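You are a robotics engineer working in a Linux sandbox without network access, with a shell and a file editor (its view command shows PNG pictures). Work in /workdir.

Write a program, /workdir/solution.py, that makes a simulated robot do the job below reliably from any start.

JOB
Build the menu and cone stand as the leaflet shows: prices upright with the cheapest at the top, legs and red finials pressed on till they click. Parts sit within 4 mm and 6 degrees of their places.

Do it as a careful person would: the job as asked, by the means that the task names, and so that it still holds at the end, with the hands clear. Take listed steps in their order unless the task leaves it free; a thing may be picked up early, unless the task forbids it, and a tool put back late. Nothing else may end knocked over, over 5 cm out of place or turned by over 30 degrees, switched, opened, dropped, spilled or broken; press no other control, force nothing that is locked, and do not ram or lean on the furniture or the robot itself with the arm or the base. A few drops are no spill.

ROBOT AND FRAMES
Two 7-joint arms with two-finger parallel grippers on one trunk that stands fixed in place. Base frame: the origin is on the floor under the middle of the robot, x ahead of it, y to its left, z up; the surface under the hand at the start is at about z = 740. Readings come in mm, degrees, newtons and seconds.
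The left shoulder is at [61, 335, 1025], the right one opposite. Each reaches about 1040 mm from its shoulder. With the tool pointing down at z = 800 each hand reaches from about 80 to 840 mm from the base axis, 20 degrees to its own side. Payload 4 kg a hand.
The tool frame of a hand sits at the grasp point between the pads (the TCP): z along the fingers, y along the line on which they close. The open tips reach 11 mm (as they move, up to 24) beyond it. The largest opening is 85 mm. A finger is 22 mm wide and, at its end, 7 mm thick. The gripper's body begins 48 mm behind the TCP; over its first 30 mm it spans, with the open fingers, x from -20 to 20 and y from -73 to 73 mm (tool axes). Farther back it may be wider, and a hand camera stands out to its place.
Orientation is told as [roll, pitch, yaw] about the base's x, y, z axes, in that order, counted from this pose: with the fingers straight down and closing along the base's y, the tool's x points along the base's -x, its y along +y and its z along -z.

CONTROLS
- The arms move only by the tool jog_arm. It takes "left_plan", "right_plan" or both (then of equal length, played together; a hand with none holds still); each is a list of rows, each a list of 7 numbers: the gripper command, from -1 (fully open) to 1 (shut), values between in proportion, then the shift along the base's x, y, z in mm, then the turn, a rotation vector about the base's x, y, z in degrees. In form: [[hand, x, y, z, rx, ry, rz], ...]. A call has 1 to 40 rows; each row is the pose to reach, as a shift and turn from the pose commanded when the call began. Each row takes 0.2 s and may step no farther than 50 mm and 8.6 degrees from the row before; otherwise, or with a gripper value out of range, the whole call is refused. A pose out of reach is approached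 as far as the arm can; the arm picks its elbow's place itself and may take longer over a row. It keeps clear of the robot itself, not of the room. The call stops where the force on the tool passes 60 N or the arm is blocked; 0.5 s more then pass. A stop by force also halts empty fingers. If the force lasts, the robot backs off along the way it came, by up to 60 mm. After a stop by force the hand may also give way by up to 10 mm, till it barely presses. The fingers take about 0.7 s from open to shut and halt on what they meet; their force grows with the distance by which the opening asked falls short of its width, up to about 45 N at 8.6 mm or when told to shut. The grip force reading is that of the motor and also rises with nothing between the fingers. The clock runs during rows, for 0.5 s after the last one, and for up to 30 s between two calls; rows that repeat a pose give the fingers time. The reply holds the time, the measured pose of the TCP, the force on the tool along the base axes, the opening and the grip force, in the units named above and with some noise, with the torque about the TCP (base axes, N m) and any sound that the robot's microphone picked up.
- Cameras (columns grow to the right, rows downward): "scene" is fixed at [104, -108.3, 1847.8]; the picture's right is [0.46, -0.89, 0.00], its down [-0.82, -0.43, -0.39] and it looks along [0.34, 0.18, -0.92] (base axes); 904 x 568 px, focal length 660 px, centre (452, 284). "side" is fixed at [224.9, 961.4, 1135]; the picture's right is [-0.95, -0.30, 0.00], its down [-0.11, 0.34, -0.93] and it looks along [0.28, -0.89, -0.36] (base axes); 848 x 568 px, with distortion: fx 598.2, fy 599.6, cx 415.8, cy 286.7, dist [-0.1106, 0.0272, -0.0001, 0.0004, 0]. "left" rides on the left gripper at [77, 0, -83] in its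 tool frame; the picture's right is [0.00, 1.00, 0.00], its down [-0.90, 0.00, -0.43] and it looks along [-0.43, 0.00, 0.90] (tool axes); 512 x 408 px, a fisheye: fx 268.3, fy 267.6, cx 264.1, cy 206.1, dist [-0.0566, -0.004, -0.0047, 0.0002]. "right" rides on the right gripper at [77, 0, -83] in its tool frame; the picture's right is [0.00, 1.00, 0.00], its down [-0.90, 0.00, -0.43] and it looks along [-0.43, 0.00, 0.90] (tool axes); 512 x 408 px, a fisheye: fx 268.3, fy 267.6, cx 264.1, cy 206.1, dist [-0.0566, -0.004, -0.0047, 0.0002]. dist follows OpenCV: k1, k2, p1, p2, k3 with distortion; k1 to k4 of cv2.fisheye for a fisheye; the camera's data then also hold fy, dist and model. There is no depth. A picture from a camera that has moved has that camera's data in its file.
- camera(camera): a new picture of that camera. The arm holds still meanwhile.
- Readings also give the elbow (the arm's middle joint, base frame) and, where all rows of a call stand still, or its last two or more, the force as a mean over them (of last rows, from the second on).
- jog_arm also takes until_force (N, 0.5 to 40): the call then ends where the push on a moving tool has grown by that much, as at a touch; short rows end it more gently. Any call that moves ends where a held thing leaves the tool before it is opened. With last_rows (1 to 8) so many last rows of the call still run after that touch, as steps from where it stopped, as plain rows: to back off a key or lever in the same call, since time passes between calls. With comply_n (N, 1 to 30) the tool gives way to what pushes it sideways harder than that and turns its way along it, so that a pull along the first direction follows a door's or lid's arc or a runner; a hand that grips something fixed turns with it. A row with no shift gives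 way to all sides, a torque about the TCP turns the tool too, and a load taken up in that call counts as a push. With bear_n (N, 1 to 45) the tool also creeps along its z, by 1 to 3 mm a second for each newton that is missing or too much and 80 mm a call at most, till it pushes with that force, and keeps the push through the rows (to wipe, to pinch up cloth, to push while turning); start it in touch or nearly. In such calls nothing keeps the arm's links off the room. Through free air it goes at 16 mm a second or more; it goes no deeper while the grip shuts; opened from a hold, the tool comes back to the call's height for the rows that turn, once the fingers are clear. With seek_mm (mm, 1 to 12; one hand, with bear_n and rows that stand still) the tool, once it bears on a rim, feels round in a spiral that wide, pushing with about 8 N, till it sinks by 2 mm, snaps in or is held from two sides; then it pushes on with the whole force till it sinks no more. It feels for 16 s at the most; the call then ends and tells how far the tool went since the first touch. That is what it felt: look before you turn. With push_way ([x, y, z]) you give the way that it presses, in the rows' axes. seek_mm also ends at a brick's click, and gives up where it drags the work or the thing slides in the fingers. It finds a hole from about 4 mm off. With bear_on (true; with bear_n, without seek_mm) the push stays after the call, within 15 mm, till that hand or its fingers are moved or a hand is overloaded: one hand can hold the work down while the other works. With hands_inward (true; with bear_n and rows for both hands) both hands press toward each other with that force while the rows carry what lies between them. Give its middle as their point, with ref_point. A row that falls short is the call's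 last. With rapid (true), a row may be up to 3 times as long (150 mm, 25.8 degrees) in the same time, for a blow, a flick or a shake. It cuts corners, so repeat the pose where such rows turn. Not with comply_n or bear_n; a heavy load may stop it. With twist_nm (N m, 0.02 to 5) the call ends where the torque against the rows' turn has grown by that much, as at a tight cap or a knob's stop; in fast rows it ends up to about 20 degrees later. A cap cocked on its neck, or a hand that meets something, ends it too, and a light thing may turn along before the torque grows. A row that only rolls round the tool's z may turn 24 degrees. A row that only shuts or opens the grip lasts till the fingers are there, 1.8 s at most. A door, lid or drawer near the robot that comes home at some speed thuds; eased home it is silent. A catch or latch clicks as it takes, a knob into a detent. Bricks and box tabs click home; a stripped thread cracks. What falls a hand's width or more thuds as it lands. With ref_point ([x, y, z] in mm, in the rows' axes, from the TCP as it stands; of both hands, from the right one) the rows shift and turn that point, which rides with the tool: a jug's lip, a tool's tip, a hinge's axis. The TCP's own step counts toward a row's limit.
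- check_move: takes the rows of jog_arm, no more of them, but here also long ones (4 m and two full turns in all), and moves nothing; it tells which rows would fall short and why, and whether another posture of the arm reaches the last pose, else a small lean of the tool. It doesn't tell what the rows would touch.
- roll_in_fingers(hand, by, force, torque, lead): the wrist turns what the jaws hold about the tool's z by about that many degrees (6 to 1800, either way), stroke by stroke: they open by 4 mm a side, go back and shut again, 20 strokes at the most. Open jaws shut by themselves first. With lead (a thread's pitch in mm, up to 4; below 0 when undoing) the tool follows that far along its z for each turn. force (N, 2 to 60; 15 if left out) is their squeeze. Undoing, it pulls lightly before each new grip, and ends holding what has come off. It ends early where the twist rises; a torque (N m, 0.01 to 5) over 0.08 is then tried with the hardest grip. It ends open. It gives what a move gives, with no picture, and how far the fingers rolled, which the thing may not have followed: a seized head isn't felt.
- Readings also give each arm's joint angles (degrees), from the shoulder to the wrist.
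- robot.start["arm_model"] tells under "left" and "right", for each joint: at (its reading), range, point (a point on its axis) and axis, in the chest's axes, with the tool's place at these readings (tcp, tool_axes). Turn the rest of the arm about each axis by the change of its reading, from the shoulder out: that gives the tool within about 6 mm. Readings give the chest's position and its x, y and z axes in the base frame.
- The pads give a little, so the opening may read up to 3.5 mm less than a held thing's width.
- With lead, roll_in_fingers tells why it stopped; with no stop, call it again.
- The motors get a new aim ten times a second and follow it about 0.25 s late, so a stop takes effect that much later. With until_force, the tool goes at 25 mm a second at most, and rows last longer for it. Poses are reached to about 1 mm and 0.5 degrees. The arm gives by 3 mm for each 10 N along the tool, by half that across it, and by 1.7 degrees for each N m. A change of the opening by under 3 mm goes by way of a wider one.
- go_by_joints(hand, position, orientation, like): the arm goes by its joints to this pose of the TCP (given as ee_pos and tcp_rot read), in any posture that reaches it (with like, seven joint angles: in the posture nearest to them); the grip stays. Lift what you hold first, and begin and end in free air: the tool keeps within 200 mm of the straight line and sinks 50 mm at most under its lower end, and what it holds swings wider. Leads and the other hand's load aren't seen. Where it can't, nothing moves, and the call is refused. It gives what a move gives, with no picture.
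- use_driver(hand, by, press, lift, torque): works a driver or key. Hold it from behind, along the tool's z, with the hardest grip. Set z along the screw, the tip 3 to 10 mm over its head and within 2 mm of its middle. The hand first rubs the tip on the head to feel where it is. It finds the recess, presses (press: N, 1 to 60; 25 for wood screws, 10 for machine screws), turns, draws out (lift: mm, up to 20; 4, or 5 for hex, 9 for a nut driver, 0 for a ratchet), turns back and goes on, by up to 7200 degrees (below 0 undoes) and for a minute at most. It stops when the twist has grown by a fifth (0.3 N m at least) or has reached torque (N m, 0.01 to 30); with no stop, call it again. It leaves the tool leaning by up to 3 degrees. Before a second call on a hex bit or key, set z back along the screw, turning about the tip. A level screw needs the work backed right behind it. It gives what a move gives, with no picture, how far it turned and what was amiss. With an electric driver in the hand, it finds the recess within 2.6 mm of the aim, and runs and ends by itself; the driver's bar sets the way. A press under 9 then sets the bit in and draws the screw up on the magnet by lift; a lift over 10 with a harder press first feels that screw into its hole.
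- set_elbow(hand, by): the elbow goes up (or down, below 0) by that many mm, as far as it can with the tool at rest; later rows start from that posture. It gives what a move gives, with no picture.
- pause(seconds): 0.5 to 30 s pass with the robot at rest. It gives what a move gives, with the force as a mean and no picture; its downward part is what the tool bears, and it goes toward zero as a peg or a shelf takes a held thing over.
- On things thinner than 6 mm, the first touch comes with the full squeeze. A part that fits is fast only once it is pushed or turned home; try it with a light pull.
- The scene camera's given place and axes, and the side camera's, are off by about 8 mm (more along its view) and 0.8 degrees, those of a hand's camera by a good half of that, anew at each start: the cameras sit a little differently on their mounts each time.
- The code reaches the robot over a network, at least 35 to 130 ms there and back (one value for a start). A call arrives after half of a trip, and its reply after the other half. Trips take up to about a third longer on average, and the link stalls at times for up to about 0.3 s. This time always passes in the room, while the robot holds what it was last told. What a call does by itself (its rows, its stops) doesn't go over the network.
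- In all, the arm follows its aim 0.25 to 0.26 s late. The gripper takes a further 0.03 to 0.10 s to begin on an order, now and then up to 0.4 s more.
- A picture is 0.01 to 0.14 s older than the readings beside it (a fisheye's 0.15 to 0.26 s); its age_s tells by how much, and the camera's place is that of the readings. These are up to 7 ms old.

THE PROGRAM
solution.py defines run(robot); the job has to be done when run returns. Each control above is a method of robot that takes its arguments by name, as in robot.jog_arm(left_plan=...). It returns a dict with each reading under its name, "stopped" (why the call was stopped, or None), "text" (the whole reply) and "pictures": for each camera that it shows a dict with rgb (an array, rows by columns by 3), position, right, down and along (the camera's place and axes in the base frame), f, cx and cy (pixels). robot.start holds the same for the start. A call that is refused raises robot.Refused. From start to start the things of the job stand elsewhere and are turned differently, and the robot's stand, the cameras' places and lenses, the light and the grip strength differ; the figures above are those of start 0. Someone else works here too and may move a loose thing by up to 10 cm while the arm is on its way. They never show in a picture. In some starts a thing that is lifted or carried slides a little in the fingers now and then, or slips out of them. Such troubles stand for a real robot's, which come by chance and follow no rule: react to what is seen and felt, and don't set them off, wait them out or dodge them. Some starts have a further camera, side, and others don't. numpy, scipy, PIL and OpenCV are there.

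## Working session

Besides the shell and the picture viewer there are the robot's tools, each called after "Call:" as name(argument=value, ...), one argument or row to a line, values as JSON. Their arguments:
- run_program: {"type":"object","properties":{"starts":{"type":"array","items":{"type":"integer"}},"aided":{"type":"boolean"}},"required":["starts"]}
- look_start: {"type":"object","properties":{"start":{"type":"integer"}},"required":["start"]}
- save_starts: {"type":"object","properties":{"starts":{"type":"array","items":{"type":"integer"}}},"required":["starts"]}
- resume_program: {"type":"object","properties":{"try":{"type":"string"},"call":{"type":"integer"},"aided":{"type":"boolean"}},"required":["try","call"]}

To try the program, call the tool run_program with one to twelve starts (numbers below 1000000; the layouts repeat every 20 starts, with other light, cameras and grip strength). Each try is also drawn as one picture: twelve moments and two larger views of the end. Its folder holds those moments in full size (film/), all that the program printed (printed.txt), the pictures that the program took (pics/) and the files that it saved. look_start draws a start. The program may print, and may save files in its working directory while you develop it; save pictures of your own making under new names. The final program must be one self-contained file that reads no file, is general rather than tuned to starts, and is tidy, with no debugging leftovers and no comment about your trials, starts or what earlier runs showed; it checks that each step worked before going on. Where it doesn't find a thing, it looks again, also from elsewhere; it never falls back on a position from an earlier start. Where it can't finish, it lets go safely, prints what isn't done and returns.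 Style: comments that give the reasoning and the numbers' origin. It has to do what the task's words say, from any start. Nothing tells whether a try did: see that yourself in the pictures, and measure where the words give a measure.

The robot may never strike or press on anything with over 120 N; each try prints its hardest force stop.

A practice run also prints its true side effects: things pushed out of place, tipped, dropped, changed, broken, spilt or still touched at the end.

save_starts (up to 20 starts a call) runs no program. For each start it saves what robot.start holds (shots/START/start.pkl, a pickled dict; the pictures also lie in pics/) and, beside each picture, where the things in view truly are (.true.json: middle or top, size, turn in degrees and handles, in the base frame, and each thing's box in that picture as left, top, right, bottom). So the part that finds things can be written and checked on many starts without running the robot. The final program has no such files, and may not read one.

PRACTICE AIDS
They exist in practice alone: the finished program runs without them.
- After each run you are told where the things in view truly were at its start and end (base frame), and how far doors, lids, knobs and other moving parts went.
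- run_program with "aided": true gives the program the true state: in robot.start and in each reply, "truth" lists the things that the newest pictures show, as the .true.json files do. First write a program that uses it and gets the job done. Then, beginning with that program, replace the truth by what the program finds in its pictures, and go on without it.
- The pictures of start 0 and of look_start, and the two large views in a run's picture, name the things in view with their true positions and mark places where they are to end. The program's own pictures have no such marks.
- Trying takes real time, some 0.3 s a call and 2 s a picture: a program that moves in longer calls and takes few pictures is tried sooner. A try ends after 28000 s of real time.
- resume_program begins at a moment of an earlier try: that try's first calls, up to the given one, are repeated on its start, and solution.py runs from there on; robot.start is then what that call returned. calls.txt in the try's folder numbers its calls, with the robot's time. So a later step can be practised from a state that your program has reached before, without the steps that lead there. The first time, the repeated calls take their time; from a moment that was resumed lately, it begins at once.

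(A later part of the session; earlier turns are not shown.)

```bash
cd /workdir; cat src/30_* 
```

```text
# ======================================================================
# Pictures, and fitting the parts' shapes to their edges
# ======================================================================

# Shades, as mean and spread of (ln R/G, ln B/G, mean ln level) less the table cloth's own.
# Taking the cloth as the reference cancels the camera's colour cast and exposure.
SHADES = {
    "cloth": ((0.0, 0.0, -0.05), (0.05, 0.05, 0.40)),
    "white": ((0.11, 0.09, 0.80), (0.05, 0.06, 0.28)),
    "yellow": ((0.22, -0.72, 0.45), (0.08, 0.15, 0.30)),
    "orange": ((0.52, -0.45, 0.30), (0.07, 0.09, 0.30)),
    "purple": ((0.34, 0.55, 0.10), (0.08, 0.10, 0.35)),
    "brown": ((0.35, -0.05, -0.15), (0.07, 0.07, 0.30)),
    "pink": ((0.42, 0.15, 0.60), (0.07, 0.05, 0.28)),
    "blue": ((0.04, 0.31, -0.15), (0.06, 0.08, 0.35)),
    "beech": ((0.32, -0.22, 0.42), (0.06, 0.06, 0.26)),
    "red": ((0.87, 0.04, 0.10), (0.16, 0.07, 0.40)),
}
SHADE_STEP = np.float32([0.025, 0.025, 0.1])


def shade_table():
    """Over a grid of colours: how likely each is of each shade, from 0 to 255.

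    A face turned from the light is much darker than the top, and there as in glare the hue pales.
    """
    grid = np.stack(np.meshgrid(*(np.arange(-n, n + 1) for n in (60, 60, 20)), indexing="ij"), -1) * SHADE_STEP
    odds = np.zeros(grid.shape[:3] + (len(SHADES),), np.float32)
    for i, ((red, blue, light), spread) in enumerate(SHADES.values()):
        for share, hue, lighter in ((1, 1, 0), (0.3, 0.85, -0.8), (0.12, 0.72, 0.2)):
            off = (grid - np.float32([hue * red, hue * blue, light + lighter])) / np.float32(spread)
            odds[..., i] += share * (1 + (off ** 2).sum(-1) / 8) ** -5.5
    return np.uint8(odds * (255 / (odds.sum(-1, keepdims=True) + 0.002)))


SHADE_TABLE = shade_table()


def shade_numbers(names):
    return [list(SHADES).index(name) for name in names]


class Mount:
    """How a camera truly sits against the place it reports (6 numbers, in its own axes)."""

    def __init__(self, spread_mm, spread_deg):
        self.spread = np.array([spread_mm] * 3 + [spread_deg] * 3)
        self.change = np.zeros(6)
        self.T = np.eye(4)
        self.cloth = None       # the table cloth's shade in this camera

    def move(self, step):
        self.change += step
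        self.T = pose(self.change[:3], turn(self.change[3:]))


class View:
    """One picture. For a hand camera, `hand` gives the gripper's boxes in the base frame."""

    def __init__(self, picture, mount, hand=None):
        self.mount, self.hand = mount, hand or Boxes()
        u, _, v = np.linalg.svd(np.array([picture["right"], picture["down"], picture["along"]], float).T)
        self.reported = pose(picture["position"], u @ v)
        self.focal = np.array([picture["f"], picture.get("fy", picture["f"])], float)
        self.centre = np.array([picture["cx"], picture["cy"]], float)
        self.fisheye = picture.get("model") == "fisheye"
        self.dist = np.array(picture.get("dist", [0] * 5), float)
        self.rgb = np.asarray(picture["rgb"])
        # Colour differences count double, as dark wood on the green cloth differs in little else.
        self.tones = cv2.cvtColor(self.rgb.astype(np.float32), cv2.COLOR_RGB2YCrCb) * np.float32([1, 2, 2])
        self.usable = np.zeros(self.rgb.shape[:2], np.uint8)
        self.usable[3:-3, 3:-3] = 1
        if self.fisheye:    # the picture's corners are black beyond 262 px from its middle
            rows, columns = np.indices(self.usable.shape)
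            self.usable[np.hypot(columns - self.centre[0], rows - self.centre[1]) > 250] = 0

    @property
    def T(self):
        return self.reported @ self.mount.T

    def project(self, points):
        T = self.T
        p = (points - T[:3, 3]) @ T[:3, :3]
        r = np.hypot(p[..., 0], p[..., 1]) + 1e-9
        k = self.dist
        if self.fisheye:
            t = np.minimum(np.arctan2(r, p[..., 2]), 1.4)
            scale = t * (1 + t ** 2 * (k[0] + t ** 2 * (k[1] + t ** 2 * (k[2] + t ** 2 * k[3])))) / r
        else:
            t = np.minimum(r / np.maximum(p[..., 2], 1e-6), 1.5)
            scale = t * (1 + t ** 2 * (k[0] + t ** 2 * (k[1] + t ** 2 * k[4]))) / r
        return p[..., :2] * scale[..., None] * self.focal + self.centre

    def rays(self, pixels):
        K = np.array([[self.focal[0], 0, self.centre[0]], [0, self.focal[1], self.centre[1]], [0, 0, 1]])
        undo = cv2.fisheye.undistortPoints if self.fisheye else cv2.undistortPoints
        flat = undo(np.asarray(pixels, float).reshape(-1, 1, 2), K, self.dist).reshape(-1, 2)
        return unit(np.c_[flat, np.ones(len(flat))]) @ self.T[:3, :3].T

    @staticmethod
    def inside(pixels, mask):
        height, width = mask.shape
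        u, v = np.rint(pixels[..., 0]).astype(int), np.rint(pixels[..., 1]).astype(int)
        return mask[np.clip(v, 0, height - 1), np.clip(u, 0, width - 1)] > 0

    def shows(self, points, others=None):
        """The points' pixels, and which of them neither the hand nor those boxes hide."""
        pixels = self.project(points)
        seen = self.inside(pixels, self.usable)
        seen[seen] = ~Boxes.union([self.hand, others or Boxes()]).hide(points[seen], self.T[:3, 3])
        return pixels, seen

    def clear(self):
        """1 where the picture doesn't show the gripper."""
        height, width = self.usable.shape
        pixels = np.stack(np.meshgrid(np.arange(2, width, 4), np.arange(2, height, 4)), -1)
        hidden = np.isfinite(self.hand.depths(self.T[:3, 3], self.rays(pixels))).reshape(pixels.shape[:2])
        return self.usable * (cv2.resize(hidden.astype(np.float32), (width, height)) < 0.1)

    def shades(self):
        """How likely each pixel is to be of each shade: (rows, columns, shades)."""
        logs = np.log(cv2.GaussianBlur(self.rgb.astype(np.float32), (0, 0), 0.6) + 8)
        shade = np.stack([logs[..., 0] - logs[..., 1], logs[..., 2] - logs[..., 1], logs.mean(2)], -1)
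        # The cloth is the commonest hue on the table's plane within the arms' reach.
        grid = np.stack(np.meshgrid(np.arange(300, 800, 12.0), np.arange(-480, 400, 12.0), [TABLE_Z]), -1)
        pixels, seen = self.shows(grid.reshape(-1, 3))
        samples = shade[pixels[seen, 1].astype(int), pixels[seen, 0].astype(int)]
        if self.mount.cloth is None:
            alike = np.linalg.norm(samples[::5, None, :2] - samples[None, ::2, :2], axis=2) < 0.04
            self.mount.cloth = samples[::5][alike.sum(1).argmax()]
        cloth = samples[np.linalg.norm(samples[:, :2] - self.mount.cloth[:2], axis=1) < 0.07]
        if len(cloth) > 200:
            self.mount.cloth = np.median(cloth, 0)
        half = np.array(SHADE_TABLE.shape[:3]) // 2
        cell = np.rint((shade - self.mount.cloth) / SHADE_STEP).astype(int).clip(-half, half) + half
        return SHADE_TABLE[cell[..., 0], cell[..., 1], cell[..., 2]]

    def edge_samples(self, shape, T, others, sharp=True):
        """The part's edge points that this picture should show.

        Returns their places, their pixels, the edges' normals in the picture, how far
        each moves along that normal per mm of shift (a row of 3), and their edge numbers.
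        """
        eye = self.T[:3, 3]
        local_eye = carry(inverse(T), eye)
        step = np.clip(4 * np.linalg.norm(local_eye) / self.focal[0], 2, 6)
        points, tangents, edges = shape.outline(local_eye, step)
        points, tangents = carry(T, points), tangents @ T[:3, :3].T
        pixels, keep = self.shows(points, others)
        points, tangents, edges, pixels = points[keep], tangents[keep], edges[keep], pixels[keep]
        slopes = np.stack([self.project(points + 0.1 * e) - pixels for e in np.eye(3)], -1) / 0.1
        along = unit(np.einsum("nij,nj->ni", slopes, tangents))
        normals = along[:, ::-1] * [1, -1]
        keep = abs((tangents * unit(points - eye)).sum(1)) < 0.989       # not seen end-on
        if sharp:       # two edges within 2.5 px blur into one that lies between them
            i, j = KDTree(pixels).query_pairs(3.8, output_type="ndarray").T
            across = abs(((pixels[i] - pixels[j]) * normals[i]).sum(1))
            crowded = (across < 2.5) & (across > 0.6) & (abs((along[i] * along[j]).sum(1)) > 0.9) & (edges[i] != edges[j])
            keep[i[crowded]] = keep[j[crowded]] = False
        return (points[keep], pixels[keep], normals[keep],
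                np.einsum("ni,nij->nj", normals, slopes)[keep], edges[keep])

    def edges_across(self, pixels, normals, reach):
        """The picture's edges on each normal, within `reach` px: their offsets and strengths (0..1)."""
        ticks = np.arange(-reach - 1.5, reach + 1.6, 0.5)
        profile = 0
        for side in (-1.2, 0, 1.2):
            at = (pixels + side * normals[:, ::-1] * [1, -1])[:, None] + ticks[:, None] * normals[:, None]
            at = at.astype(np.float32)
            profile = profile + cv2.remap(self.tones, at[..., 0], at[..., 1], cv2.INTER_CUBIC,
                                          borderMode=cv2.BORDER_REPLICATE) / 3
        slope = np.linalg.norm(profile[:, 3:] - profile[:, :-3], axis=2)
        light = profile[:, 1:-2, 0] + 40
        before, here, after = slope[:, :-2], slope[:, 1:-1], slope[:, 2:]
        peak = (here > before) & (here >= after)
        offsets = (ticks[2:-3] + 0.25) + 0.25 * (after - before) / np.maximum(2 * here - before - after, 1e-6)
        # The camera's sharpening puts a faint echo beside each strong edge.
        peak &= here > 0.35 * cv2.dilate(here, np.ones((1, 13), np.uint8))
        contrast = here / light[:, 1:-1]
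        strength = np.where(peak, contrast ** 2 / (contrast ** 2 + 0.11 ** 2), 0)
        best = np.argsort(-strength, axis=1)[:, :5]
        return np.take_along_axis(offsets * peak, best, 1), np.take_along_axis(strength, best, 1)


class Guess:
    """A part's pose under fitting. It may shift and turn about the axes of `frame`, by about `spread`."""

    def __init__(self, shape, T, frame, spread, others=None):
        self.shape, self.first, self.T, self.frame = shape, T, T, frame
        self.spread, self.others = np.array(spread, float), others or Boxes()
        self.change = np.zeros(6)
        self.support = 0.0      # the share of its expected edge points that the pictures show
        self.firmness = 0.0     # the same for its weakest direction: a slat's sides fit also when its ends don't
        self.count = 0

    @property
    def sure(self):
        """A right fit is firm by 0.32 or more even in dim light, one caught on wrong edges by under 0.25.

        Only a post's ends, beech against beech, can be fainter; its sides then have to be very clear.
        """
        return self.firmness > (0.15 if self.support > 0.6 else 0.28)

    @property
    def evidence(self):
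        """Edges shown less edges missed. Unlike their share, this doesn't favour a side with few edges."""
        return self.count * (self.support - 0.35)

    def move(self, step):
        self.change += step
        self.T = self.frame @ pose(self.change[:3], turn(self.change[3:])) @ inverse(self.frame) @ self.first


def lever(slopes, points, frame):
    """How edge points move in the picture for shifts along, and turns about, the frame's axes."""
    return np.c_[slopes @ frame[:3, :3], np.radians(np.cross(points - frame[:3, 3], slopes) @ frame[:3, :3])]


def fit(guesses, views, blur=3.0, mounts=()):
    """Move the guesses (and those mounts) till their edges lie on the pictures' edges.

    Each edge point is drawn toward the picture's edges near it, weighted by their strength
    and by a bell whose width shrinks from `blur` px, the error allowed at the outset, to 0.5 px.
    """
    movers = list(guesses) + list(mounts)
    size = 6 * len(movers)
    spread = np.concatenate([m.spread for m in movers])
    showing = [[view for view in views if view.shows(carry(g.T, g.shape.skin), g.others)[1].any()] for g in guesses]
    widths = [blur]
    while widths[-1] > 0.5:
        widths.append(max(0.5, widths[-1] * 0.62))
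    for width in widths + [0.5]:
        blocks = []
        for i, guess in enumerate(guesses):
            for view in showing[i]:
                points, pixels, normals, slopes, _ = view.edge_samples(guess.shape, guess.T, guess.others, width < 0.9)
                if not len(points):
                    continue
                rows = np.zeros((len(points), size))
                rows[:, 6 * i:6 * i + 6] = lever(slopes, points, guess.frame @ pose(guess.change[:3]))
                if view.mount in movers:
                    j = 6 * movers.index(view.mount)
                    rows[:, j:j + 6] = -lever(slopes, points, view.T)
                blocks.append((rows, *view.edges_across(pixels, normals, math.ceil(2.5 * width + 1)),
                               np.full(len(points), i)))
        if not blocks:
            return
        rows, offsets, strengths, owner = (np.concatenate(column) for column in zip(*blocks))
        now = np.concatenate([mover.change for mover in movers])
        step = np.zeros(size)
        for _ in range(6):
            bell = strengths * np.exp(-0.5 * ((offsets - (rows @ step)[:, None]) / width) ** 2)
            weights = bell / (bell.sum(1, keepdims=True) + 0.15)
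            # Neighbouring points err together, so each counts as good to twice the bell's width.
            normal = (rows.T * weights.sum(1)) @ rows / (2 * width) ** 2 + np.diag(spread ** -2.0)
            step = np.linalg.solve(normal, rows.T @ (weights * offsets).sum(1) / (2 * width) ** 2 - now / spread ** 2)
        for i, mover in enumerate(movers):
            mover.move(step[6 * i:6 * i + 6])
    shown = (strengths * (abs(offsets - (rows @ step)[:, None]) < 0.9)).max(1)
    for i, guess in enumerate(guesses):
        guess.count = int((owner == i).sum())
        guess.support = float(shown[owner == i].sum() / (guess.count + 3))
        own, prior = rows[owner == i, 6 * i:6 * i + 6], np.diag(guess.spread ** -2.0)
        if guess.count:
            guess.firmness = float(eigh((own.T * shown[owner == i]) @ own + prior, own.T @ own + prior)[0][0])
```

```bash
cd /workdir; cat src/40_* 
```

```text
# ======================================================================
# Finding parts that lie on the table
# ======================================================================

def resting(height, vector=(0, 0, 0)):
    return pose((0, 0, height), turn(vector))


CONE_SLOPE = math.degrees(math.atan((CONE_RADII[1] - CONE_RADII[0]) / CONE_LENGTH))

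# The ways a part can lie on the table; the first is how the kit is laid out.
RESTS = {
    "leaflet": [resting(4.6, (0, 30, 0))],
    "foot": [resting(0)],
    "post": [resting(15, (0, -90, 0)) @ yawed((0, 0, 0), roll) for roll in (0, 90, 180, 270)],
    "slat": [resting(0), resting(6, (90, 0, 0))],
    "top rail": [resting(0), resting(15, (90, 0, 0)), resting(18.2, (103.7, 0, 0))],
    "cone rail": [resting(0)],
    "trough": [resting(0), resting(16.6, (180, 0, 0))],
    "leg": [resting(0), resting(12, (0, 90, 0))],
    "finial": [resting(0), resting(10.5, (0, 81, 0))],
    "cone": [resting(4.7, (0, 90 - CONE_SLOPE, 0)), resting(CONE_LENGTH, (180, 0, 0))],
}

# Per kind: the shades that it shows, and those that must make up at least that share of it.
LOOKS = {
    "leaflet": (["white"], ["white"], 0.6),
    "foot": (["brown"], ["brown"], 0.9),
    "post": (["beech", "brown"], ["beech"], 0.55),
    "top rail": (["brown", "blue"], ["blue"], 0.2),
    "cone rail": (["beech"], ["beech"], 0.7),
    "trough": (["white"], ["white"], 0.7),
    "leg": (["beech"], ["beech"], 0.7),
    "finial": (["red"], ["red"], 0.5),
    "cone": (["beech", "red", "white", "pink"], ["red", "pink"], 0.1),
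}


class Part:
    def __init__(self, kind, shade=None):
        self.kind, self.shade, self.shape = kind, shade, SHAPES[kind]
        self.name = f"{shade} {kind}" if shade else kind
        self.looks = ([shade], [shade], 0.7) if shade else LOOKS[kind]
        self.T = None           # its pose, None while it is unknown
        self.missed = None      # while it needs a new look: the place around which to look first
        self.seat = None        # its pose in the foot's frame while it stands on the foot
        self.step = None        # the step of the leaflet that it fulfils there
        self.relays = 0         # how often it was put down on its way
        self.clicked = False    # whether it has been heard to click on

    @property
    def boxes(self):
        return Boxes() if self.T is None else self.shape.solid.at(self.T)

    @property
    def middle(self):
        return middle_of(self.shape, self.T)

    def lose(self):
        self.missed = self.middle * [1, 1, 0] + TABLE_Z * UP
        self.T = self.seat = self.step = None


def middle_of(shape, T):
    solid = shape.solid
    return carry(T, ((solid.centres + solid.halves).max(0) + (solid.centres - solid.halves).min(0)) / 2)


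def on_table(part, T, others, spread_mm=8.0, spread_deg=5.0):
    """A guess that may slide and spin on the table."""
    return Guess(part.shape, T, pose(middle_of(part.shape, T)),
                 [spread_mm, spread_mm, 0.05, 0.02, 0.02, spread_deg], others)


class TopView:
    """The pictures' shades laid over each other on level planes, seen from straight above."""

    CELL = 3.0

    def __init__(self, views):
        self.views = views
        self.masks = [view.clear() for view in views]
        self.grid = np.stack(np.meshgrid(np.arange(130, 1090, self.CELL), np.arange(-760, 680, self.CELL)), -1)
        self.planes, self.scores = {}, {}

    def plane(self, height):
        """The shades' weighted means over the pictures, and the most cloth that any of them shows."""
        height = 12 * round(height / 12)
        if height not in self.planes:
            points = np.dstack([self.grid, np.full(self.grid.shape[:2], TABLE_Z + height)]).reshape(-1, 3)
            sums, total = np.zeros((len(points), len(SHADES)), np.float32), np.full(len(points), 1e-4, np.float32)
            cloth = np.zeros(len(points), np.float32)
            for view, mask in zip(self.views, self.masks):
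                sight = view.T[:3, 3] - points
                # Steep, near views are sharpest and show least of the parts' sides.
                weight = (sight[:, 2].clip(1) ** 2 / np.einsum("ni,ni->n", sight, sight)) ** 3
                cells = np.flatnonzero(weight > 0.01)
                pixels = view.project(points[cells])
                seen = view.inside(pixels, mask)
                cells, (u, v) = cells[seen], np.rint(pixels[seen]).astype(int).T
                weight = np.float32(weight[cells] * (view.focal[0] / sight[cells, 2]) ** 2)
                sums[cells] += weight[:, None] * view.shades[v, u]
                total[cells] += weight
                cloth[cells] = np.maximum(cloth[cells], view.shades[v, u, 0] / 255)
            size = self.grid.shape[:2]
            self.planes[height] = np.uint8(sums / total[:, None]).reshape(*size, -1), cloth.reshape(size)
        return self.planes[height]

    def shadow(self, boxes):
        """The boxes seen from above, as a mask."""
        mask = np.zeros(self.grid.shape[:2], np.uint8)
        signs = np.array(list(itertools.product((-1, 1), repeat=3)))
        for centre, axes, half in zip(boxes.centres, boxes.axes, boxes.halves):
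            corners = ((centre + (signs * half) @ axes.T)[:, :2] - self.grid[0, 0]) / self.CELL
            cv2.fillConvexPoly(mask, cv2.convexHull(np.rint(corners * 16).astype(np.int32)), 1, shift=4)
        return mask

    def score(self, part, solid):
        """For each cell, how well these boxes fit there (the part's shades within their shadow,
        cloth around it), and at what yaw."""
        shades, main, share = part.looks
        plane, cloth = self.plane(np.percentile(solid.skin(6)[:, 2], 62))
        body, main = (plane[..., shade_numbers(names)].sum(2, dtype=np.float32) / 255 for names in (shades, main))
        layers = body, main / share, cloth * (1 - 0.5 * body)
        centre = np.array(body.shape[::-1]) // 2
        mask = self.shadow(solid.grown(-1.2).at(pose((*self.grid[centre[1], centre[0]], 0))))
        ring = cv2.dilate(mask, np.ones((9, 9), np.uint8)) - cv2.dilate(mask, np.ones((3, 3), np.uint8))
        inner, outer = (np.argwhere(m)[:, ::-1] - centre for m in (mask, ring))
        inner, outer = (p[np.random.default_rng(0).permutation(len(p))[:70]] for p in (inner, outer))
        radius = int(np.linalg.norm(outer, axis=1).max()) + 2
        width = int(2 * cv2.distanceTransform(mask, cv2.DIST_L2, 3).max()) | 1
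        likely = ((cv2.blur(body, (width, width)) > 0.3) & (cv2.blur(layers[1], (radius, radius)) > 0.03)
                  & (cv2.blur(cloth, (2 * radius, 2 * radius)) > 0.25))
        rows, columns = np.nonzero(likely)
        layers = [np.pad(layer, radius) for layer in layers]
        stride = layers[0].shape[1]
        cells = ((rows + radius) * stride + columns + radius)[:, None]
        # The leaflet faces the robot; of the other shadows only a cone's tells its ends apart.
        yaws = np.arange(*{"leaflet": (-60, 60), "cone": (0, 360)}.get(part.kind, (0, 180)), min(150 / radius, 30))
        marks = []
        for yaw in yaws:
            within, around = (cells + np.rint(p @ turn([0, 0, yaw])[:2, :2].T).astype(int) @ [1, stride]
                              for p in (inner, outer))
            marks.append(layers[0].take(within).mean(1) * np.minimum(layers[1].take(within).mean(1), 1)
                         * layers[2].take(around).mean(1))
        best, best_yaw = np.zeros_like(body), np.zeros_like(body)
        best[rows, columns], best_yaw[rows, columns] = np.max(marks, 0), yaws[np.argmax(marks, 0)]
        return best, best_yaw

    def candidates(self, part, rest, taken, count):
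        """The likeliest poses of the part lying that way, outside the boxes that are taken."""
        # Of the leaflet only the lowest strip lies near one level plane.
        solid = Boxes.spanning((0, 3, -210, 210, 0, 45)) if part.kind == "leaflet" else part.shape.solid
        rest = shifted(rest, -solid.at(rest).skin(6).mean(0) * [1, 1, 0])
        key = part.name, rest.tobytes()
        if key not in self.scores:
            self.scores[key] = self.score(part, solid.at(rest))
        best, best_yaw = self.scores[key]
        best = best * (1 - self.shadow(taken))
        found = []
        while len(found) < count and best.max() > max([0.12] + [0.5 * score for score, _ in found]):
            row, column = np.unravel_index(best.argmax(), best.shape)
            T = yawed((*self.grid[row, column], TABLE_Z), best_yaw[row, column]) @ rest
            found.append((float(best[row, column]), T))
            best *= 1 - self.shadow(solid.grown(8).at(T))
            best[row, column] = 0
        return found


def likeness(part, T, views, others):
    """The share of the part's visible faces that the pictures show in the part's shades."""
    shape = part.shape
    points = carry(T, shape.core.skin(7))
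    values = []
    for view in views:
        pixels, seen = view.shows(points, Boxes.union([others, shape.core.grown(-0.5).at(T)]))
        u, v = np.rint(pixels[seen]).astype(int).T
        values.append(view.shades[v, u][:, shade_numbers(part.looks[0])].sum(1) / 255)
    values = np.concatenate(values)
    return float(values.sum() / (len(values) + 1))


def nearest_views(views, place, count):
    """The pictures that show that place largest."""
    def size(view):
        sight = view.T[:3, 3] - place
        return view.shows(place + np.array([[0, 0, 0], [40, 40, 0], [-40, -40, 0], [40, -40, 0], [-40, 40, 0]]))[
            1].mean() * view.focal[0] / np.linalg.norm(sight) * unit(sight)[2]
    return sorted(views, key=size, reverse=True)[:count]


def search(part, top, others, rests):
    """The pose that fits the part best, clear of the other things, and a mark for it (0..1)."""
    best, best_mark = None, 0.0
    for score, T in sorted((c for rest in rests for c in top.candidates(part, rest, others, 6)), key=lambda c: -c[0]):
        if score * 0.8 < best_mark:
            break
        middle = middle_of(part.shape, T)
        views = nearest_views(top.views, middle, 3)
        # The shadow hardly tells the ends of these apart, nor to 4 mm where a post ends; their edges do.
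        flips = (0, 180) if part.kind in ("foot", "post", "leg") else (0,)
        slides = (-4, 0, 4) if part.kind == "post" else (0,)
        rough = part.kind == "leaflet"
        guesses = [on_table(part, turned(T, flip * UP, middle) @ pose(slide * Z), others, *((25, 8) if rough else ()))
                   for flip in flips for slide in slides]
        fit(guesses, views, blur=9 if rough else 3)
        guess = max(guesses, key=lambda guess: guess.support * guess.firmness ** 0.5)
        if len(flips) > 1 and score > .4: note("  flip", part.name, [max(f"s{g.support:.2f} f{g.firmness:.2f}" for g in gs) for gs in (guesses[:len(slides)], guesses[len(slides):])])  # dev
        mark = score * guess.support * likeness(part, guess.T, views, others)
        if mark > best_mark:
            best, best_mark = guess.T, mark
    return best, best_mark


# ----------------------------------------------------------------------
# Parts that have fallen or been moved
# ----------------------------------------------------------------------

def afloat(part, T, others, spread_mm, spread_deg):
    """A guess that may shift and turn every way."""
    return Guess(part.shape, T, pose(middle_of(part.shape, T)), [spread_mm] * 3 + [spread_deg] * 3, others)


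def long_axis(kind):
    return Z if kind in ("post", "leg", "finial", "cone") else X


def on_cloth(table, points, margin):
    """Which points lie over the cloth, whose outline is `table`, at least that far within its edge."""
    sides = unit(np.roll(table, -1, 0) - table)
    inward = sides[:, ::-1] * [-1, 1]
    return (points[:, :2] @ inward.T - (table * inward).sum(1)).min(1) > margin


class Traces:
    """Where the pictures show a part's shades and no known thing accounts for them."""

    def __init__(self, part, views, known, table):
        self.views, self.maps = views, []
        # Lying on its side, the top rail shows the white letters of its sign.
        own = np.isin(list(SHADES), part.looks[0] + ["white"] * (part.kind == "top rail"))
        # Seen against a thing, its own shades tell nothing; against the leaflet's pictures, any shade tells little.
        things = [(thing.boxes, ~np.isin(list(SHADES), thing.looks[0]) * (0.4 if thing.kind == "leaflet" else 1))
                  for thing in known]
        for view in views:
            shades = view.shades[::2, ::2] / np.float32(255) * view.usable[::2, ::2, None]
            eye, rays = view.T[:3, 3], view.rays(2 * np.indices(shades.shape[:2])[::-1].transpose(1, 2, 0))
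            depth = (TABLE_Z - eye[2]) / np.minimum(rays[:, 2], -1e-3)
            ground = eye + depth[:, None] * rays
            # Beyond the cloth and the robot's plate the floor shows, which may pass for any shade.
            telling = np.outer(on_cloth(table, ground, 0) | (np.linalg.norm(ground[:, :2], axis=1) < 300), own * 1.0)
            for boxes, weights in things + [(view.hand, 0), (TRUNK, 0)]:
                reach = boxes.grown(2.5).depths(eye, rays)
                telling[np.isfinite(reach)] *= weights
                depth = np.minimum(depth, reach)
            votes = (shades * telling.reshape(shades.shape)).sum(2) - shades[..., ~own].sum(2)
            self.maps.append((votes, depth.reshape(votes.shape)))
        body = part.shape.core.grown(-1.5).skin(5)
        for x, y, _, r in part.shape.holes:
            body = body[np.hypot(body[:, 0] - x, body[:, 1] - y) > r + 1]
        self.middle = middle_of(part.shape, np.eye(4))
        self.body = np.random.default_rng(0).permutation(body)[:70] - self.middle

    def votes(self, points):
        """For each point: the pictures that speak for the part being there, less those against."""
        total = np.zeros(points.shape[:-1], np.float32)
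        for view, (votes, depth) in zip(self.views, self.maps):
            u, v = np.moveaxis(np.rint(view.project(points) / 2).astype(int), -1, 0)
            u, v = u.clip(0, votes.shape[1] - 1), v.clip(0, votes.shape[0] - 1)
            total += votes[v, u] * (np.linalg.norm(points - view.T[:3, 3], axis=-1) < depth[v, u])
        return total

    def scores(self, middles, axes):
        return self.votes(middles[:, None] + self.body @ axes.swapaxes(1, 2)).mean(1)

    def score(self, T):
        return float(self.scores(carry(T, self.middle)[None], T[None, :3, :3])[0])

    def best(self, place, radius, dice):
        """The pose with the most votes around that place, up to the stand's height, by breeding random ones."""
        ticks = np.arange(-radius, radius, 8.0)
        grid = np.stack(np.meshgrid(place[0] + ticks, place[1] + ticks), -1).reshape(-1, 2)
        seeds = []
        for z in TABLE_Z + np.arange(5, 260, 8):
            points = np.c_[grid, np.full(len(grid), z)]
            votes = self.votes(points)
            seeds.append(np.c_[points, votes][votes > 0.5])
        seeds = np.concatenate(seeds)
        if not len(seeds):
            return None
        odds = seeds[:, 3] ** 4
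        middles = seeds[dice.choice(len(seeds), 6000, p=odds / odds.sum()), :3]
        return self.breed(middles, Rotation.from_quat(dice.normal(size=(6000, 4))).as_matrix(), 1, 60, dice)

    def best_lying(self, place, rest, dice):
        """The same near that place, among the poses that `rest` gives when it is slid and spun."""
        middles = np.c_[place[:2] + dice.uniform(-60, 60, (1500, 2)), np.full(1500, carry(rest, self.middle)[2])]
        axes = turn(dice.uniform(0, 360, (1500, 1)) * UP) @ rest[:3, :3]
        return self.breed(middles, axes, np.array([1, 1, 0, 0, 0, 1]), 8, dice)

    def breed(self, middles, axes, freedom, parents, dice):
        for size in np.geomspace(14, 1.2, 12):
            kept = np.repeat(np.argsort(-self.scores(middles, axes))[:parents], 20)
            steps = size * freedom * dice.normal(size=(len(kept), 6)) * dice.random((len(kept), 1))
            middles, axes = middles[kept] + steps[:, :3], turn(steps[:, 3:]) @ axes[kept]
        i = self.scores(middles, axes).argmax()
        return pose(middles[i] - axes[i] @ self.middle, axes[i])


def is_shown(part, guess, views):
    """Whether the pictures show the part where it was fitted. Glare and shadow can cost it half its shades."""
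    return guess.sure and guess.evidence > 0 and likeness(part, guess.T, views, guess.others) > 0.35


def settle(part, rough, traces, others, seats, dice):
    """From a rough pose, the exact one: flat on the table or on what lies there, leaning, or in one of these seats.

    Shades tell the middle and the long axis; which end is which, and which face is up, only the edges do.
    """
    middle, axis = middle_of(part.shape, rough), rough[:3, :3] @ long_axis(part.kind)
    below = [others.depths(middle + radius * level(yaw), -UP[None])[0] for radius in (0, 20, 40) for yaw in (0, 90, 180, 270)]
    floors = {TABLE_Z} | {round(middle[2] - depth) for depth in below if 3 < depth < 70}
    # A free pose always fits a little better than a flat one, so it has to be clearly better.
    tries = [(afloat(part, T, others, 3, 3), 1.0) for T in seats] + [(afloat(part, rough, others, 5, 8), 0.8)]
    for rest in RESTS[part.kind]:
        for floor in floors:
            flat = traces.best_lying(middle, shifted(rest, floor * UP), dice)
            tries += [(on_table(part, turned(flat, yaw * UP, middle_of(part.shape, flat)), others), 1.0) for yaw in (0, 180)]
        for sign in (1, -1):
            flat = yawed((0, 0, 0), heading(sign * axis) - heading(rest[:3, :3] @ long_axis(part.kind))) @ rest
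            flat_axis = flat[:3, :3] @ long_axis(part.kind)
            leaning = pose(axes=turn(unit(np.cross(flat_axis, sign * axis)) * angle_between(flat_axis, sign * axis))) @ flat
            tries.append((afloat(part, shifted(leaning, middle - middle_of(part.shape, leaning)), others, 5, 5), 0.8))
    views = nearest_views(traces.views, middle, 5)
    for _ in range(2):
        tries = [(guess, weight) for guess, weight in tries if traces.score(guess.T) > 0.25 * traces.score(rough)]
        marks = []
        for guess, weight in tries:
            fit([guess], views, 5)
            marks.append(is_shown(part, guess, views) * weight * guess.evidence * math.sqrt(guess.firmness)
                         * max(traces.score(guess.T), 0))
            note("  try", weight, middle_of(part.shape, guess.T), guess.T[2, :3], f"f{guess.firmness:.2f} s{guess.support:.2f} n{guess.count} v{traces.score(guess.T):.1f} m{marks[-1]:.0f}")  # dev
        if max(marks, default=0) > 0:
            return tries[np.argmax(marks)][0].T
        # An end that lies on a thing of the part's own shade leaves its place along its length in doubt.
        best = sorted((guess for guess, _ in tries), key=lambda guess: -guess.support)[:3]
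        tries = [(afloat(part, guess.T @ pose(along * long_axis(part.kind)), others, 5, 5), 1.0)
                 for guess in best for along in (-20, -10, 10, 20)]
    return None


# Both faces of a slat bear a name, of this length in mm, and a price.
LABELS = {"pink": ("JAMBON", 80, "4,50"), "brown": ("NOISETTE", 93, "4,00"), "purple": ("MYRTILLE", 94, "3,50"),
          "orange": ("MIEL", 44, "3,00"), "yellow": ("CITRON", 69, "2,50"), "white": ("SUCRE", 63, "2,00")}


def lettering(shade):
    """The ink on a slat's face, from x = -88 to 88 at 2 px a mm; a C does for the euro sign."""
    name, length, price = LABELS[shade]
    face = np.zeros((2 * int(SLAT_HEIGHT), 352), np.float32)
    for text, left, width, height in ((name, -82, length, 13.5), (price + " C", 38, 43, 12.5)):
        ink = cv2.putText(np.zeros((90, 600), np.uint8), text, (10, 60), cv2.FONT_HERSHEY_SIMPLEX, 2, 255, 7)
        x, y, w, h = cv2.boundingRect(ink)
        face[9:9 + int(2 * height), 2 * (88 + left):2 * (88 + left + width)] = cv2.resize(
            ink[y:y + h, x:x + w], (2 * width, int(2 * height)), interpolation=cv2.INTER_AREA)
    return cv2.GaussianBlur(face, (0, 0), 1.6)


def legibility(part, T, views, others):
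    """How well the pictures match the lettering of a slat at T: as that pose says, and upside down."""
    face = lettering(part.shade)
    rows, columns = (np.indices(face.shape) + 0.5) / 2
    inner = abs(rows - SLAT_HEIGHT / 2) < 8.5
    total, weights = np.zeros(2), 1e-9
    for view in views:
        eye = carry(inverse(T), view.T[:3, 3])
        side = np.sign(eye[1])
        points = carry(T, np.stack([side * (88 - columns), side * 6 + 0 * rows, SLAT_HEIGHT - rows], -1)[inner])
        pixels, seen = view.shows(points, others)
        if seen.mean() > 0.4 and abs(unit(eye)[1]) > 0.15:
            u, v = np.rint(pixels[seen]).astype(int).T
            light = view.tones[v, u, 0]
            ink = light if part.shade in ("brown", "purple") else -light
            weight = seen.sum() * (eye[1] / (eye @ eye)) ** 2        # as the pixels on the letters
            total += [weight * np.corrcoef(ink, f[inner][seen])[0, 1] for f in (face, face[::-1, ::-1])]
            weights += weight
    return total / weights


def groove_marks(T, views, others):
    """For the four sides of a post at T, from its +x on: above 0 if the pictures show the groove there, below if not.

    Along its side, and as a notch in the post's top, the groove shows a third to three quarters
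    darker than its margins. A plain side is even to within a fifth.
    """
    blocked = Boxes.union([others, SHAPES["post"].core.grown(-0.3).at(T)])
    stations = [(15, z, X, 7) for z in range(55, 170, 12)] + [(x, POST_TOP, Z, 3) for x in (10, 12)]
    sums, areas = np.zeros(4), np.zeros(4)
    for side, view, (x, z, normal, length) in itertools.product(range(4), views, stations):
        face = T @ yawed((0, 0, 0), 90 * side)
        points = carry(face, [(x, y, z) for y in (-11, 0, 11)])
        sight = view.T[:3, 3] - points[1]
        facing = unit(sight) @ face[:3, :3] @ normal
        pixels, seen = view.shows(points, blocked)
        if facing > 0.25 and seen.all():
            left, middle, right = cv2.remap(view.tones[..., 0], *np.float32(pixels).T[:, None], cv2.INTER_LINEAR)[0]
            area = 14 * length * facing * min(1, 250 ** 2 / (sight @ sight))
            sums[side] += area * (np.clip(1 - middle / (min(left, right) + 1), 0, 1) - 0.27)
            areas[side] += area
    return sums / (areas + 40)      # a glimpse of a few square mm tells little


def hole_direction(centre, views, others):
    """Which way a finial's hole points from its centre.

    The hole is a near-black disc of 9 mm. Where it faces away, the outline still tells: the ball
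    runs out to a flat ring of 14.6 mm around the hole, which stands 1.7 mm proud of the sphere.
    """
    count = 2000
    height = np.linspace(-1, 1, count)
    spiral = 2.39996 * np.arange(count)     # the golden angle spreads them evenly
    ways = np.c_[np.sqrt(1 - height ** 2)[:, None] * np.c_[np.cos(spiral), np.sin(spiral)], height]
    across = unit(np.cross(ways, [0.3, 0.9, 0.1]))
    disc = 12.2 * ways[:, None] + 2.6 * np.stack([0 * ways, across, -across, np.cross(ways, across), np.cross(across, ways)], 1)
    phi = np.linspace(0, 2 * np.pi, 40, endpoint=False)
    waves = np.c_[np.ones(len(phi)), np.cos(phi), np.sin(phi)]
    marks = np.zeros(count)
    for view in views:
        sight = view.T[:3, 3] - centre
        u = unit(np.cross(sight, [0.3, 0.9, 0.1]))
        out = waves[:, 1:] @ [u, np.cross(unit(sight), u)]
        pixels, seen = view.shows(centre + 13.3 * out, others)
        if seen.mean() < 0.8:
            continue
        outward = view.project(centre + 14.3 * out) - pixels
        scale = np.linalg.norm(outward, axis=1)         # px a mm
        offsets, strengths = view.edges_across(pixels, unit(outward), math.ceil(2.5 * scale.mean()))
        along = ways @ out.T
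        off = 13.3 + offsets[:, 0] / scale - np.maximum(12.8, 12.5 * along + 7.3 * np.sqrt(1 - along ** 2))
        # A shift or a swelling of the whole outline comes from the camera, not from the shape.
        off -= off.clip(-2, 2) @ waves @ np.linalg.pinv(waves)
        outline = (seen * strengths[:, 0] * np.exp(-0.5 * (off / 0.45) ** 2)).mean(1)
        red = view.rgb[..., 0].astype(np.float32)
        body, hole = (cv2.remap(red, *np.float32(view.project(centre + points)).transpose(2, 0, 1), cv2.INTER_LINEAR)
                      for points in (7 * out[None], disc))
        facing = (ways @ unit(sight) - 0.1).clip(0, 0.5)
        marks += scale.mean() ** 2 * (outline + 3 * facing * (0.55 - hole.mean(1) / np.median(body)))
    return ways[marks.argmax()]
```

```bash
cd /workdir; cat src/60_* 
```

```text
# ======================================================================
# Moving an arm
# ======================================================================

class Setback(Exception):
    """Something did not work as planned; the caller looks again and tries anew."""

    weight = 1


class Missing(Setback):
    """A search of the whole table found nothing, which another one will hardly change."""

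    weight = 3


CAMERA = pose((77, 0, -82.5), turn([0, -25.5, 0]))    # on the tool, with z along its view


def paced(way, step_mm, step_deg, ease=0.4):
    """Poses along a way's straight pieces, at most a step apart, gathering and losing speed by `ease` a row."""
    ends = np.cumsum([0] + [max(d / step_mm, a / step_deg, 1e-6) for d, a in map(gap, way, way[1:])])
    speeds = np.zeros(0)
    while speeds.sum() < ends[-1]:
        rising = np.arange(1, len(speeds) + 2)
        speeds = np.minimum(1, ease * np.minimum(rising, rising[::-1]))
    marks = np.interp(np.cumsum(speeds) / speeds.sum() * ends[-1], ends, np.arange(len(way)))
    pieces = np.minimum(marks.astype(int), len(way) - 2)
    return [between(way[i], way[i + 1], mark - i) for i, mark in zip(pieces, marks)]


class Arm:
    def __init__(self, robot, side):
        start = robot.start
        self.robot, self.side = robot, side
        self.chain = Chain(start["arm_model"][side], pose(start["chest position"], np.array(start["chest axes"]).T))
        self.mount = Mount(6, 0.6)
        self.asked = 85.0       # the opening last asked for
        self.load = None        # the part in the fingers
        self.gripped = None     # the opening at which they hold it
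        self.hold = None        # its pose in the tool frame
        self.taken = None       # the same as it was grasped, which single pictures cannot better much
        self.slid = False       # whether it has slid since, which leaves its height in doubt
        self.sounds = collections.Counter()     # how often its microphone has heard each
        self.read(start)

    def read(self, reply):
        side = self.side
        self.T = pose(reply[f"{side}_ee_pos"],
                      Rotation.from_euler("xyz", reply[f"{side}_tcp_rot"], degrees=True).as_matrix() @ TOOL_DOWN)
        self.q = np.array(reply[f"{side}_joint angles"], float)
        self.opening = float(reply[f"{side}_opening"])
        self.force = np.array(reply.get(f"{side}_mean force", reply[f"{side}_contact_force"]), float)
        self.torque = np.array(reply[f"{side}_torque"], float)
        self.sounds.update(str(reply.get("heard", "")).split(", "))
        if self.load and ("left the tool" in str(reply["stopped"])
                          or self.opening < max(self.gripped - 8, self.asked) + 1):
            part, self.load = self.load, None
            part.lose()
            raise Setback(f"the {part.name} has slipped out of the fingers")
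        if self.load:
            self.load.T = self.T @ self.hold
        return reply

    @property
    def boxes(self):
        """The arm and its hand, as something the other arm has to keep clear of."""
        return Boxes.union([hand_boxes(self.opening).at(self.T), link_boxes(self.chain.forward(self.q[None])[1][0])])

    # -- single calls ---------------------------------------------------

    def plan(self, poses):
        """Rows are counted from the measured pose, so the arm's small errors never add up."""
        grip = float(np.clip(1 - self.asked / 42.5, -1, 1))
        rows, spin = [], np.zeros(3)
        for T in poses:
            short = turn_of(T[:3, :3] @ self.T[:3, :3].T)
            # Past half a turn the rotation vector has to go on growing, not flip over.
            spin = min((short, short - 360 * unit(short)), key=lambda v: np.linalg.norm(v - spin))
            rows.append([grip, *(T[:3, 3] - self.T[:3, 3]).tolist(), *spin.tolist()])
        return {f"{self.side}_plan": rows}

    def jog(self, poses, **options):
        return self.read(self.robot.jog_arm(**self.plan(poses), **options))

    def reaches(self, way):
        """Whether the arm's own controller can follow this way from here."""
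        try:
            reply = self.robot.check_move(**self.plan(paced([self.T, *way], 110, 22, ease=1)))
        except self.robot.Refused:      # too long to be checked in one go
            return True
        return f"{self.side} hand would fall short" not in reply

    def set_fingers(self, opening):
        self.asked = opening
        self.jog([self.T] * 3)

    def picture(self):
        """The pause outlasts the picture's age, so that it belongs to the pose that is read."""
        self.read(self.robot.pause(seconds=0.5))
        picture = self.robot.camera(camera=self.side)["pictures"][self.side]
        # The camera is placed by the tool's reading, which the moves go by as well.
        picture = {**picture, "position": (self.T @ CAMERA)[:3, 3]}
        return View(picture, self.mount, finger_boxes(self.opening).grown(1).at(self.T))

    # -- moves ----------------------------------------------------------

    def follow(self, rows):
        while rows:
            chunk, rows = rows[:40], rows[40:]
            reply = self.jog(chunk)
            if not reply["stopped"] and 6 < gap(self.T, chunk[-1])[0] < 20:
                # After a push the robot may still have counted from a pose that it never reached.
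                reply = self.jog(paced([self.T, chunk[-1]], 20, 4))
            distance, angle = gap(self.T, chunk[-1])
            if reply["stopped"] or distance > 10 or angle > 5:
                raise Setback(f"the {self.side} arm was held up: {reply['stopped']}")
            if rows:        # the arm is never quite where the last call aimed
                rows[:1] = paced([self.T, rows[0]], 45, 8, ease=1)

    def glide(self, T, step_mm=30):
        """Straight to T through free air."""
        self.follow(paced([self.T, T], step_mm, 6))

    def rise(self, by, step_mm=30):
        self.glide(shifted(self.T, by * UP), step_mm)

    def hover(self, T, by, room):
        """The pose that far above T; at the edge of the reach it leans toward the shoulder."""
        T = shifted(T, by * UP)
        axis = unit(np.cross(UP, self.chain.shoulder - T[:3, 3]))
        leans = np.array([0, 6, 12, 18, 24])
        tools = np.array([turned(T, lean * axis, T[:3, 3] + 25 * T[:3, 2]) for lean in leans])
        q, strain = self.chain.easiest(tools)
        left = self.clearance(q, room, 12)
        return tools[np.argmin(np.minimum(strain, 20) + leans / 10 + 30 * (left < left[0] - 1))]

    def withdraw(self, straight, by, room):
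        """Straight up, and then on to hover."""
        up = shifted(self.T, straight * UP)
        self.follow(paced([self.T, up, self.hover(up, by, room)], 20, 6))

    def get_clear(self, room):
        """Straight up, as far as it takes to have room to travel."""
        rises = np.arange(0, 301, 20)
        q, errors = self.chain.polish(np.tile(self.q, (len(rises), 1)),
                                      np.array([shifted(self.T, by * UP) for by in rises]))
        by = rises[np.where(errors < 2, self.clearance(q, room, 12), -np.inf).argmax()]
        if by:
            self.rise(by, 20)

    def align(self, T, points, tolerance):
        """Bring the tool to T so that these points of its frame err by little, seen from above.

        The joints stick, so a small move comes out up to 1 mm wrong; repeating it adds up the aim.
        """
        for _ in range(6):
            self.jog(paced([self.T, T], 20, 4) + [T])
            error = np.linalg.norm((carry(self.T, points) - carry(T, points))[:, :2], axis=1).max()
            if error < tolerance:
                break
            tolerance *= 1.15
        return error

    def feel(self, shift, force):
        """Slowly by that shift until the push grows by that force; returns whether it did."""
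        rows = paced([self.T, shifted(self.T, shift)], 5 if np.linalg.norm(shift) > 40 else 2.5, 4)
        return bool(self.jog(rows[:40], until_force=force)["stopped"])

    def lower(self, by, force):
        return self.feel(-by * UP, force)

    def clearance(self, q, room, within):
        """For postures (n, 7): the least room left by the arm, the hand and what it holds."""
        T, joints, _ = self.chain.forward(q)
        balls = hand_balls(round(max(self.opening, self.asked)))
        if self.load:
            skin = carry(self.hold, self.load.shape.skin)
            balls = np.r_[balls, np.c_[skin, np.zeros(len(skin))]]
        balls = np.concatenate([balls_at(T, balls), link_balls(joints)], 1)
        return room.clearance(balls.reshape(-1, 4), within).reshape(len(q), -1).min(1)

    def stopovers(self, q, tool):
        """Postures above that one, straight up and drawn in toward the shoulder, where the reach is better."""
        inward = unit((self.chain.shoulder - tool[:3, 3]) * [1, 1, 0])
        tools = np.array([shifted(tool, by * (UP + lean * inward)) for by in (70, 160, 280) for lean in (0, 0.7)])
        postures, errors = self.chain.polish(np.tile(q, (len(tools), 1)), tools)
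        return postures[(errors < 2) & (postures[:, 3] > 15)]

    def ways(self, T, room, margin):
        """Ways to T, shortest first, as lists of legs. They keep `margin` from the room, except over their ends.

        Turning the joints evenly never passes a joint's end, so it picks the right way
        round for the wrist. Where that is blocked, the way leads over raised postures.
        """
        postures, strain = (a[0] for a in self.chain.postures(T[None]))
        order = np.argsort(strain + abs(postures - self.q).sum(1) / 400)[:2]
        order = order[np.isfinite(strain[order])]
        if not len(order):
            return
        goals, errors = self.chain.polish(postures[order], np.tile(T, (len(order), 1, 1)))
        goals = goals[errors < 2]
        if not len(goals):
            return
        halfway = (self.q + goals[0]) / 2
        nodes = np.concatenate([[self.q], goals, self.stopovers(self.q, self.T), self.stopovers(goals[0], T),
                                self.stopovers(halfway, self.chain.forward(halfway[None])[0][0])])
        places = self.chain.forward(nodes)[0][:, :3, 3]
        # A leg's length is counted in rows: 44 mm or 7 degrees each, and 3 more to start and stop.
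        lengths = 3 + np.maximum(np.linalg.norm(places[:, None] - places, axis=2) / 44,
                                 np.linalg.norm(nodes[:, None] - nodes, axis=2) / 7)
        at_ends = self.clearance(nodes[:2], room, margin)

        @functools.lru_cache(None)
        def leg(i, j):
            q = np.linspace(nodes[i], nodes[j], int(abs(nodes[j] - nodes[i]).max() / 3) + 5)
            tools = self.chain.forward(q)[0]
            aside = np.linalg.norm(tools[:, None, :2, 3] - places[:2, :2], axis=2)
            needed = np.minimum((at_ends + 0.1 * aside).min(1), margin) - 2
            return list(tools) if (self.clearance(q, room, margin) > needed).all() else None

        while True:
            far, before = dijkstra(lengths, indices=0, return_predecessors=True)
            stops = [1 + int(far[1:1 + len(goals)].argmin())]
            if np.isinf(far[stops[0]]):
                return
            while stops[0]:
                stops.insert(0, int(before[stops[0]]))
            pairs = list(zip(stops, stops[1:]))
            blocked = next((pair for pair in pairs if leg(*pair) is None), None)
            if blocked is None:
                legs = [list(leg(*pair)) for pair in pairs]
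                legs[0][0], legs[-1][-1] = self.T, T
                yield legs
                blocked = max(pairs, key=lengths.__getitem__)
            lengths[blocked] = np.inf

    def travel(self, T, room, then=()):
        """To T by a free way, if from there the arm can also reach the poses of `then`."""
        if self.load is None and self.opening > self.asked + 5:     # narrower fingers pass more easily
            self.set_fingers(self.asked)
        for margin in (32, 14):
            for legs in itertools.islice(self.ways(T, room, margin), 3):
                if self.reaches([tool for leg in legs for tool in leg] + list(then)):
                    self.follow([row for leg in legs for row in paced(leg, 44, 7.6)])
                    return self.mind_elbow()
        raise Setback(f"the {self.side} arm finds no way")

    def mind_elbow(self):
        """Long turns of the wrist swing the elbow out, and left there it winds the shoulder up."""
        elbows = self.chain.forward(np.r_[[self.q], self.chain.easiest(self.T[None])[0]])[1][:, 3]
        if np.linalg.norm(elbows[1] - elbows[0]) > 90 and elbows[1, 2] > elbows[0, 2] + 5:
            try:
                self.read(self.robot.set_elbow(hand=self.side, by=float(elbows[1, 2] - elbows[0, 2])))
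            except self.robot.Refused:
                pass

    def vantages(self, place, distance, room, yaws, slants, offset=0):
        """Tool poses from which the camera looks at a place, and what each costs to take up.

        The place shows `offset` degrees from the picture's middle, away from the fingers.
        """
        looks = np.array([turn([0, 0, yaw]) @ turn([0, slant, 0]) @ TOOL_DOWN for yaw in yaws for slant in slants])
        tools = np.array([pose(place - distance * R[:, 2], R @ turn(-offset * Y)) @ inverse(CAMERA) for R in looks])
        q, strain = self.chain.easiest(tools)
        cost = strain + abs(q - self.q).max(1) / 150
        cost[self.clearance(q, room, 32) < 25] = np.inf
        return tools, cost
```

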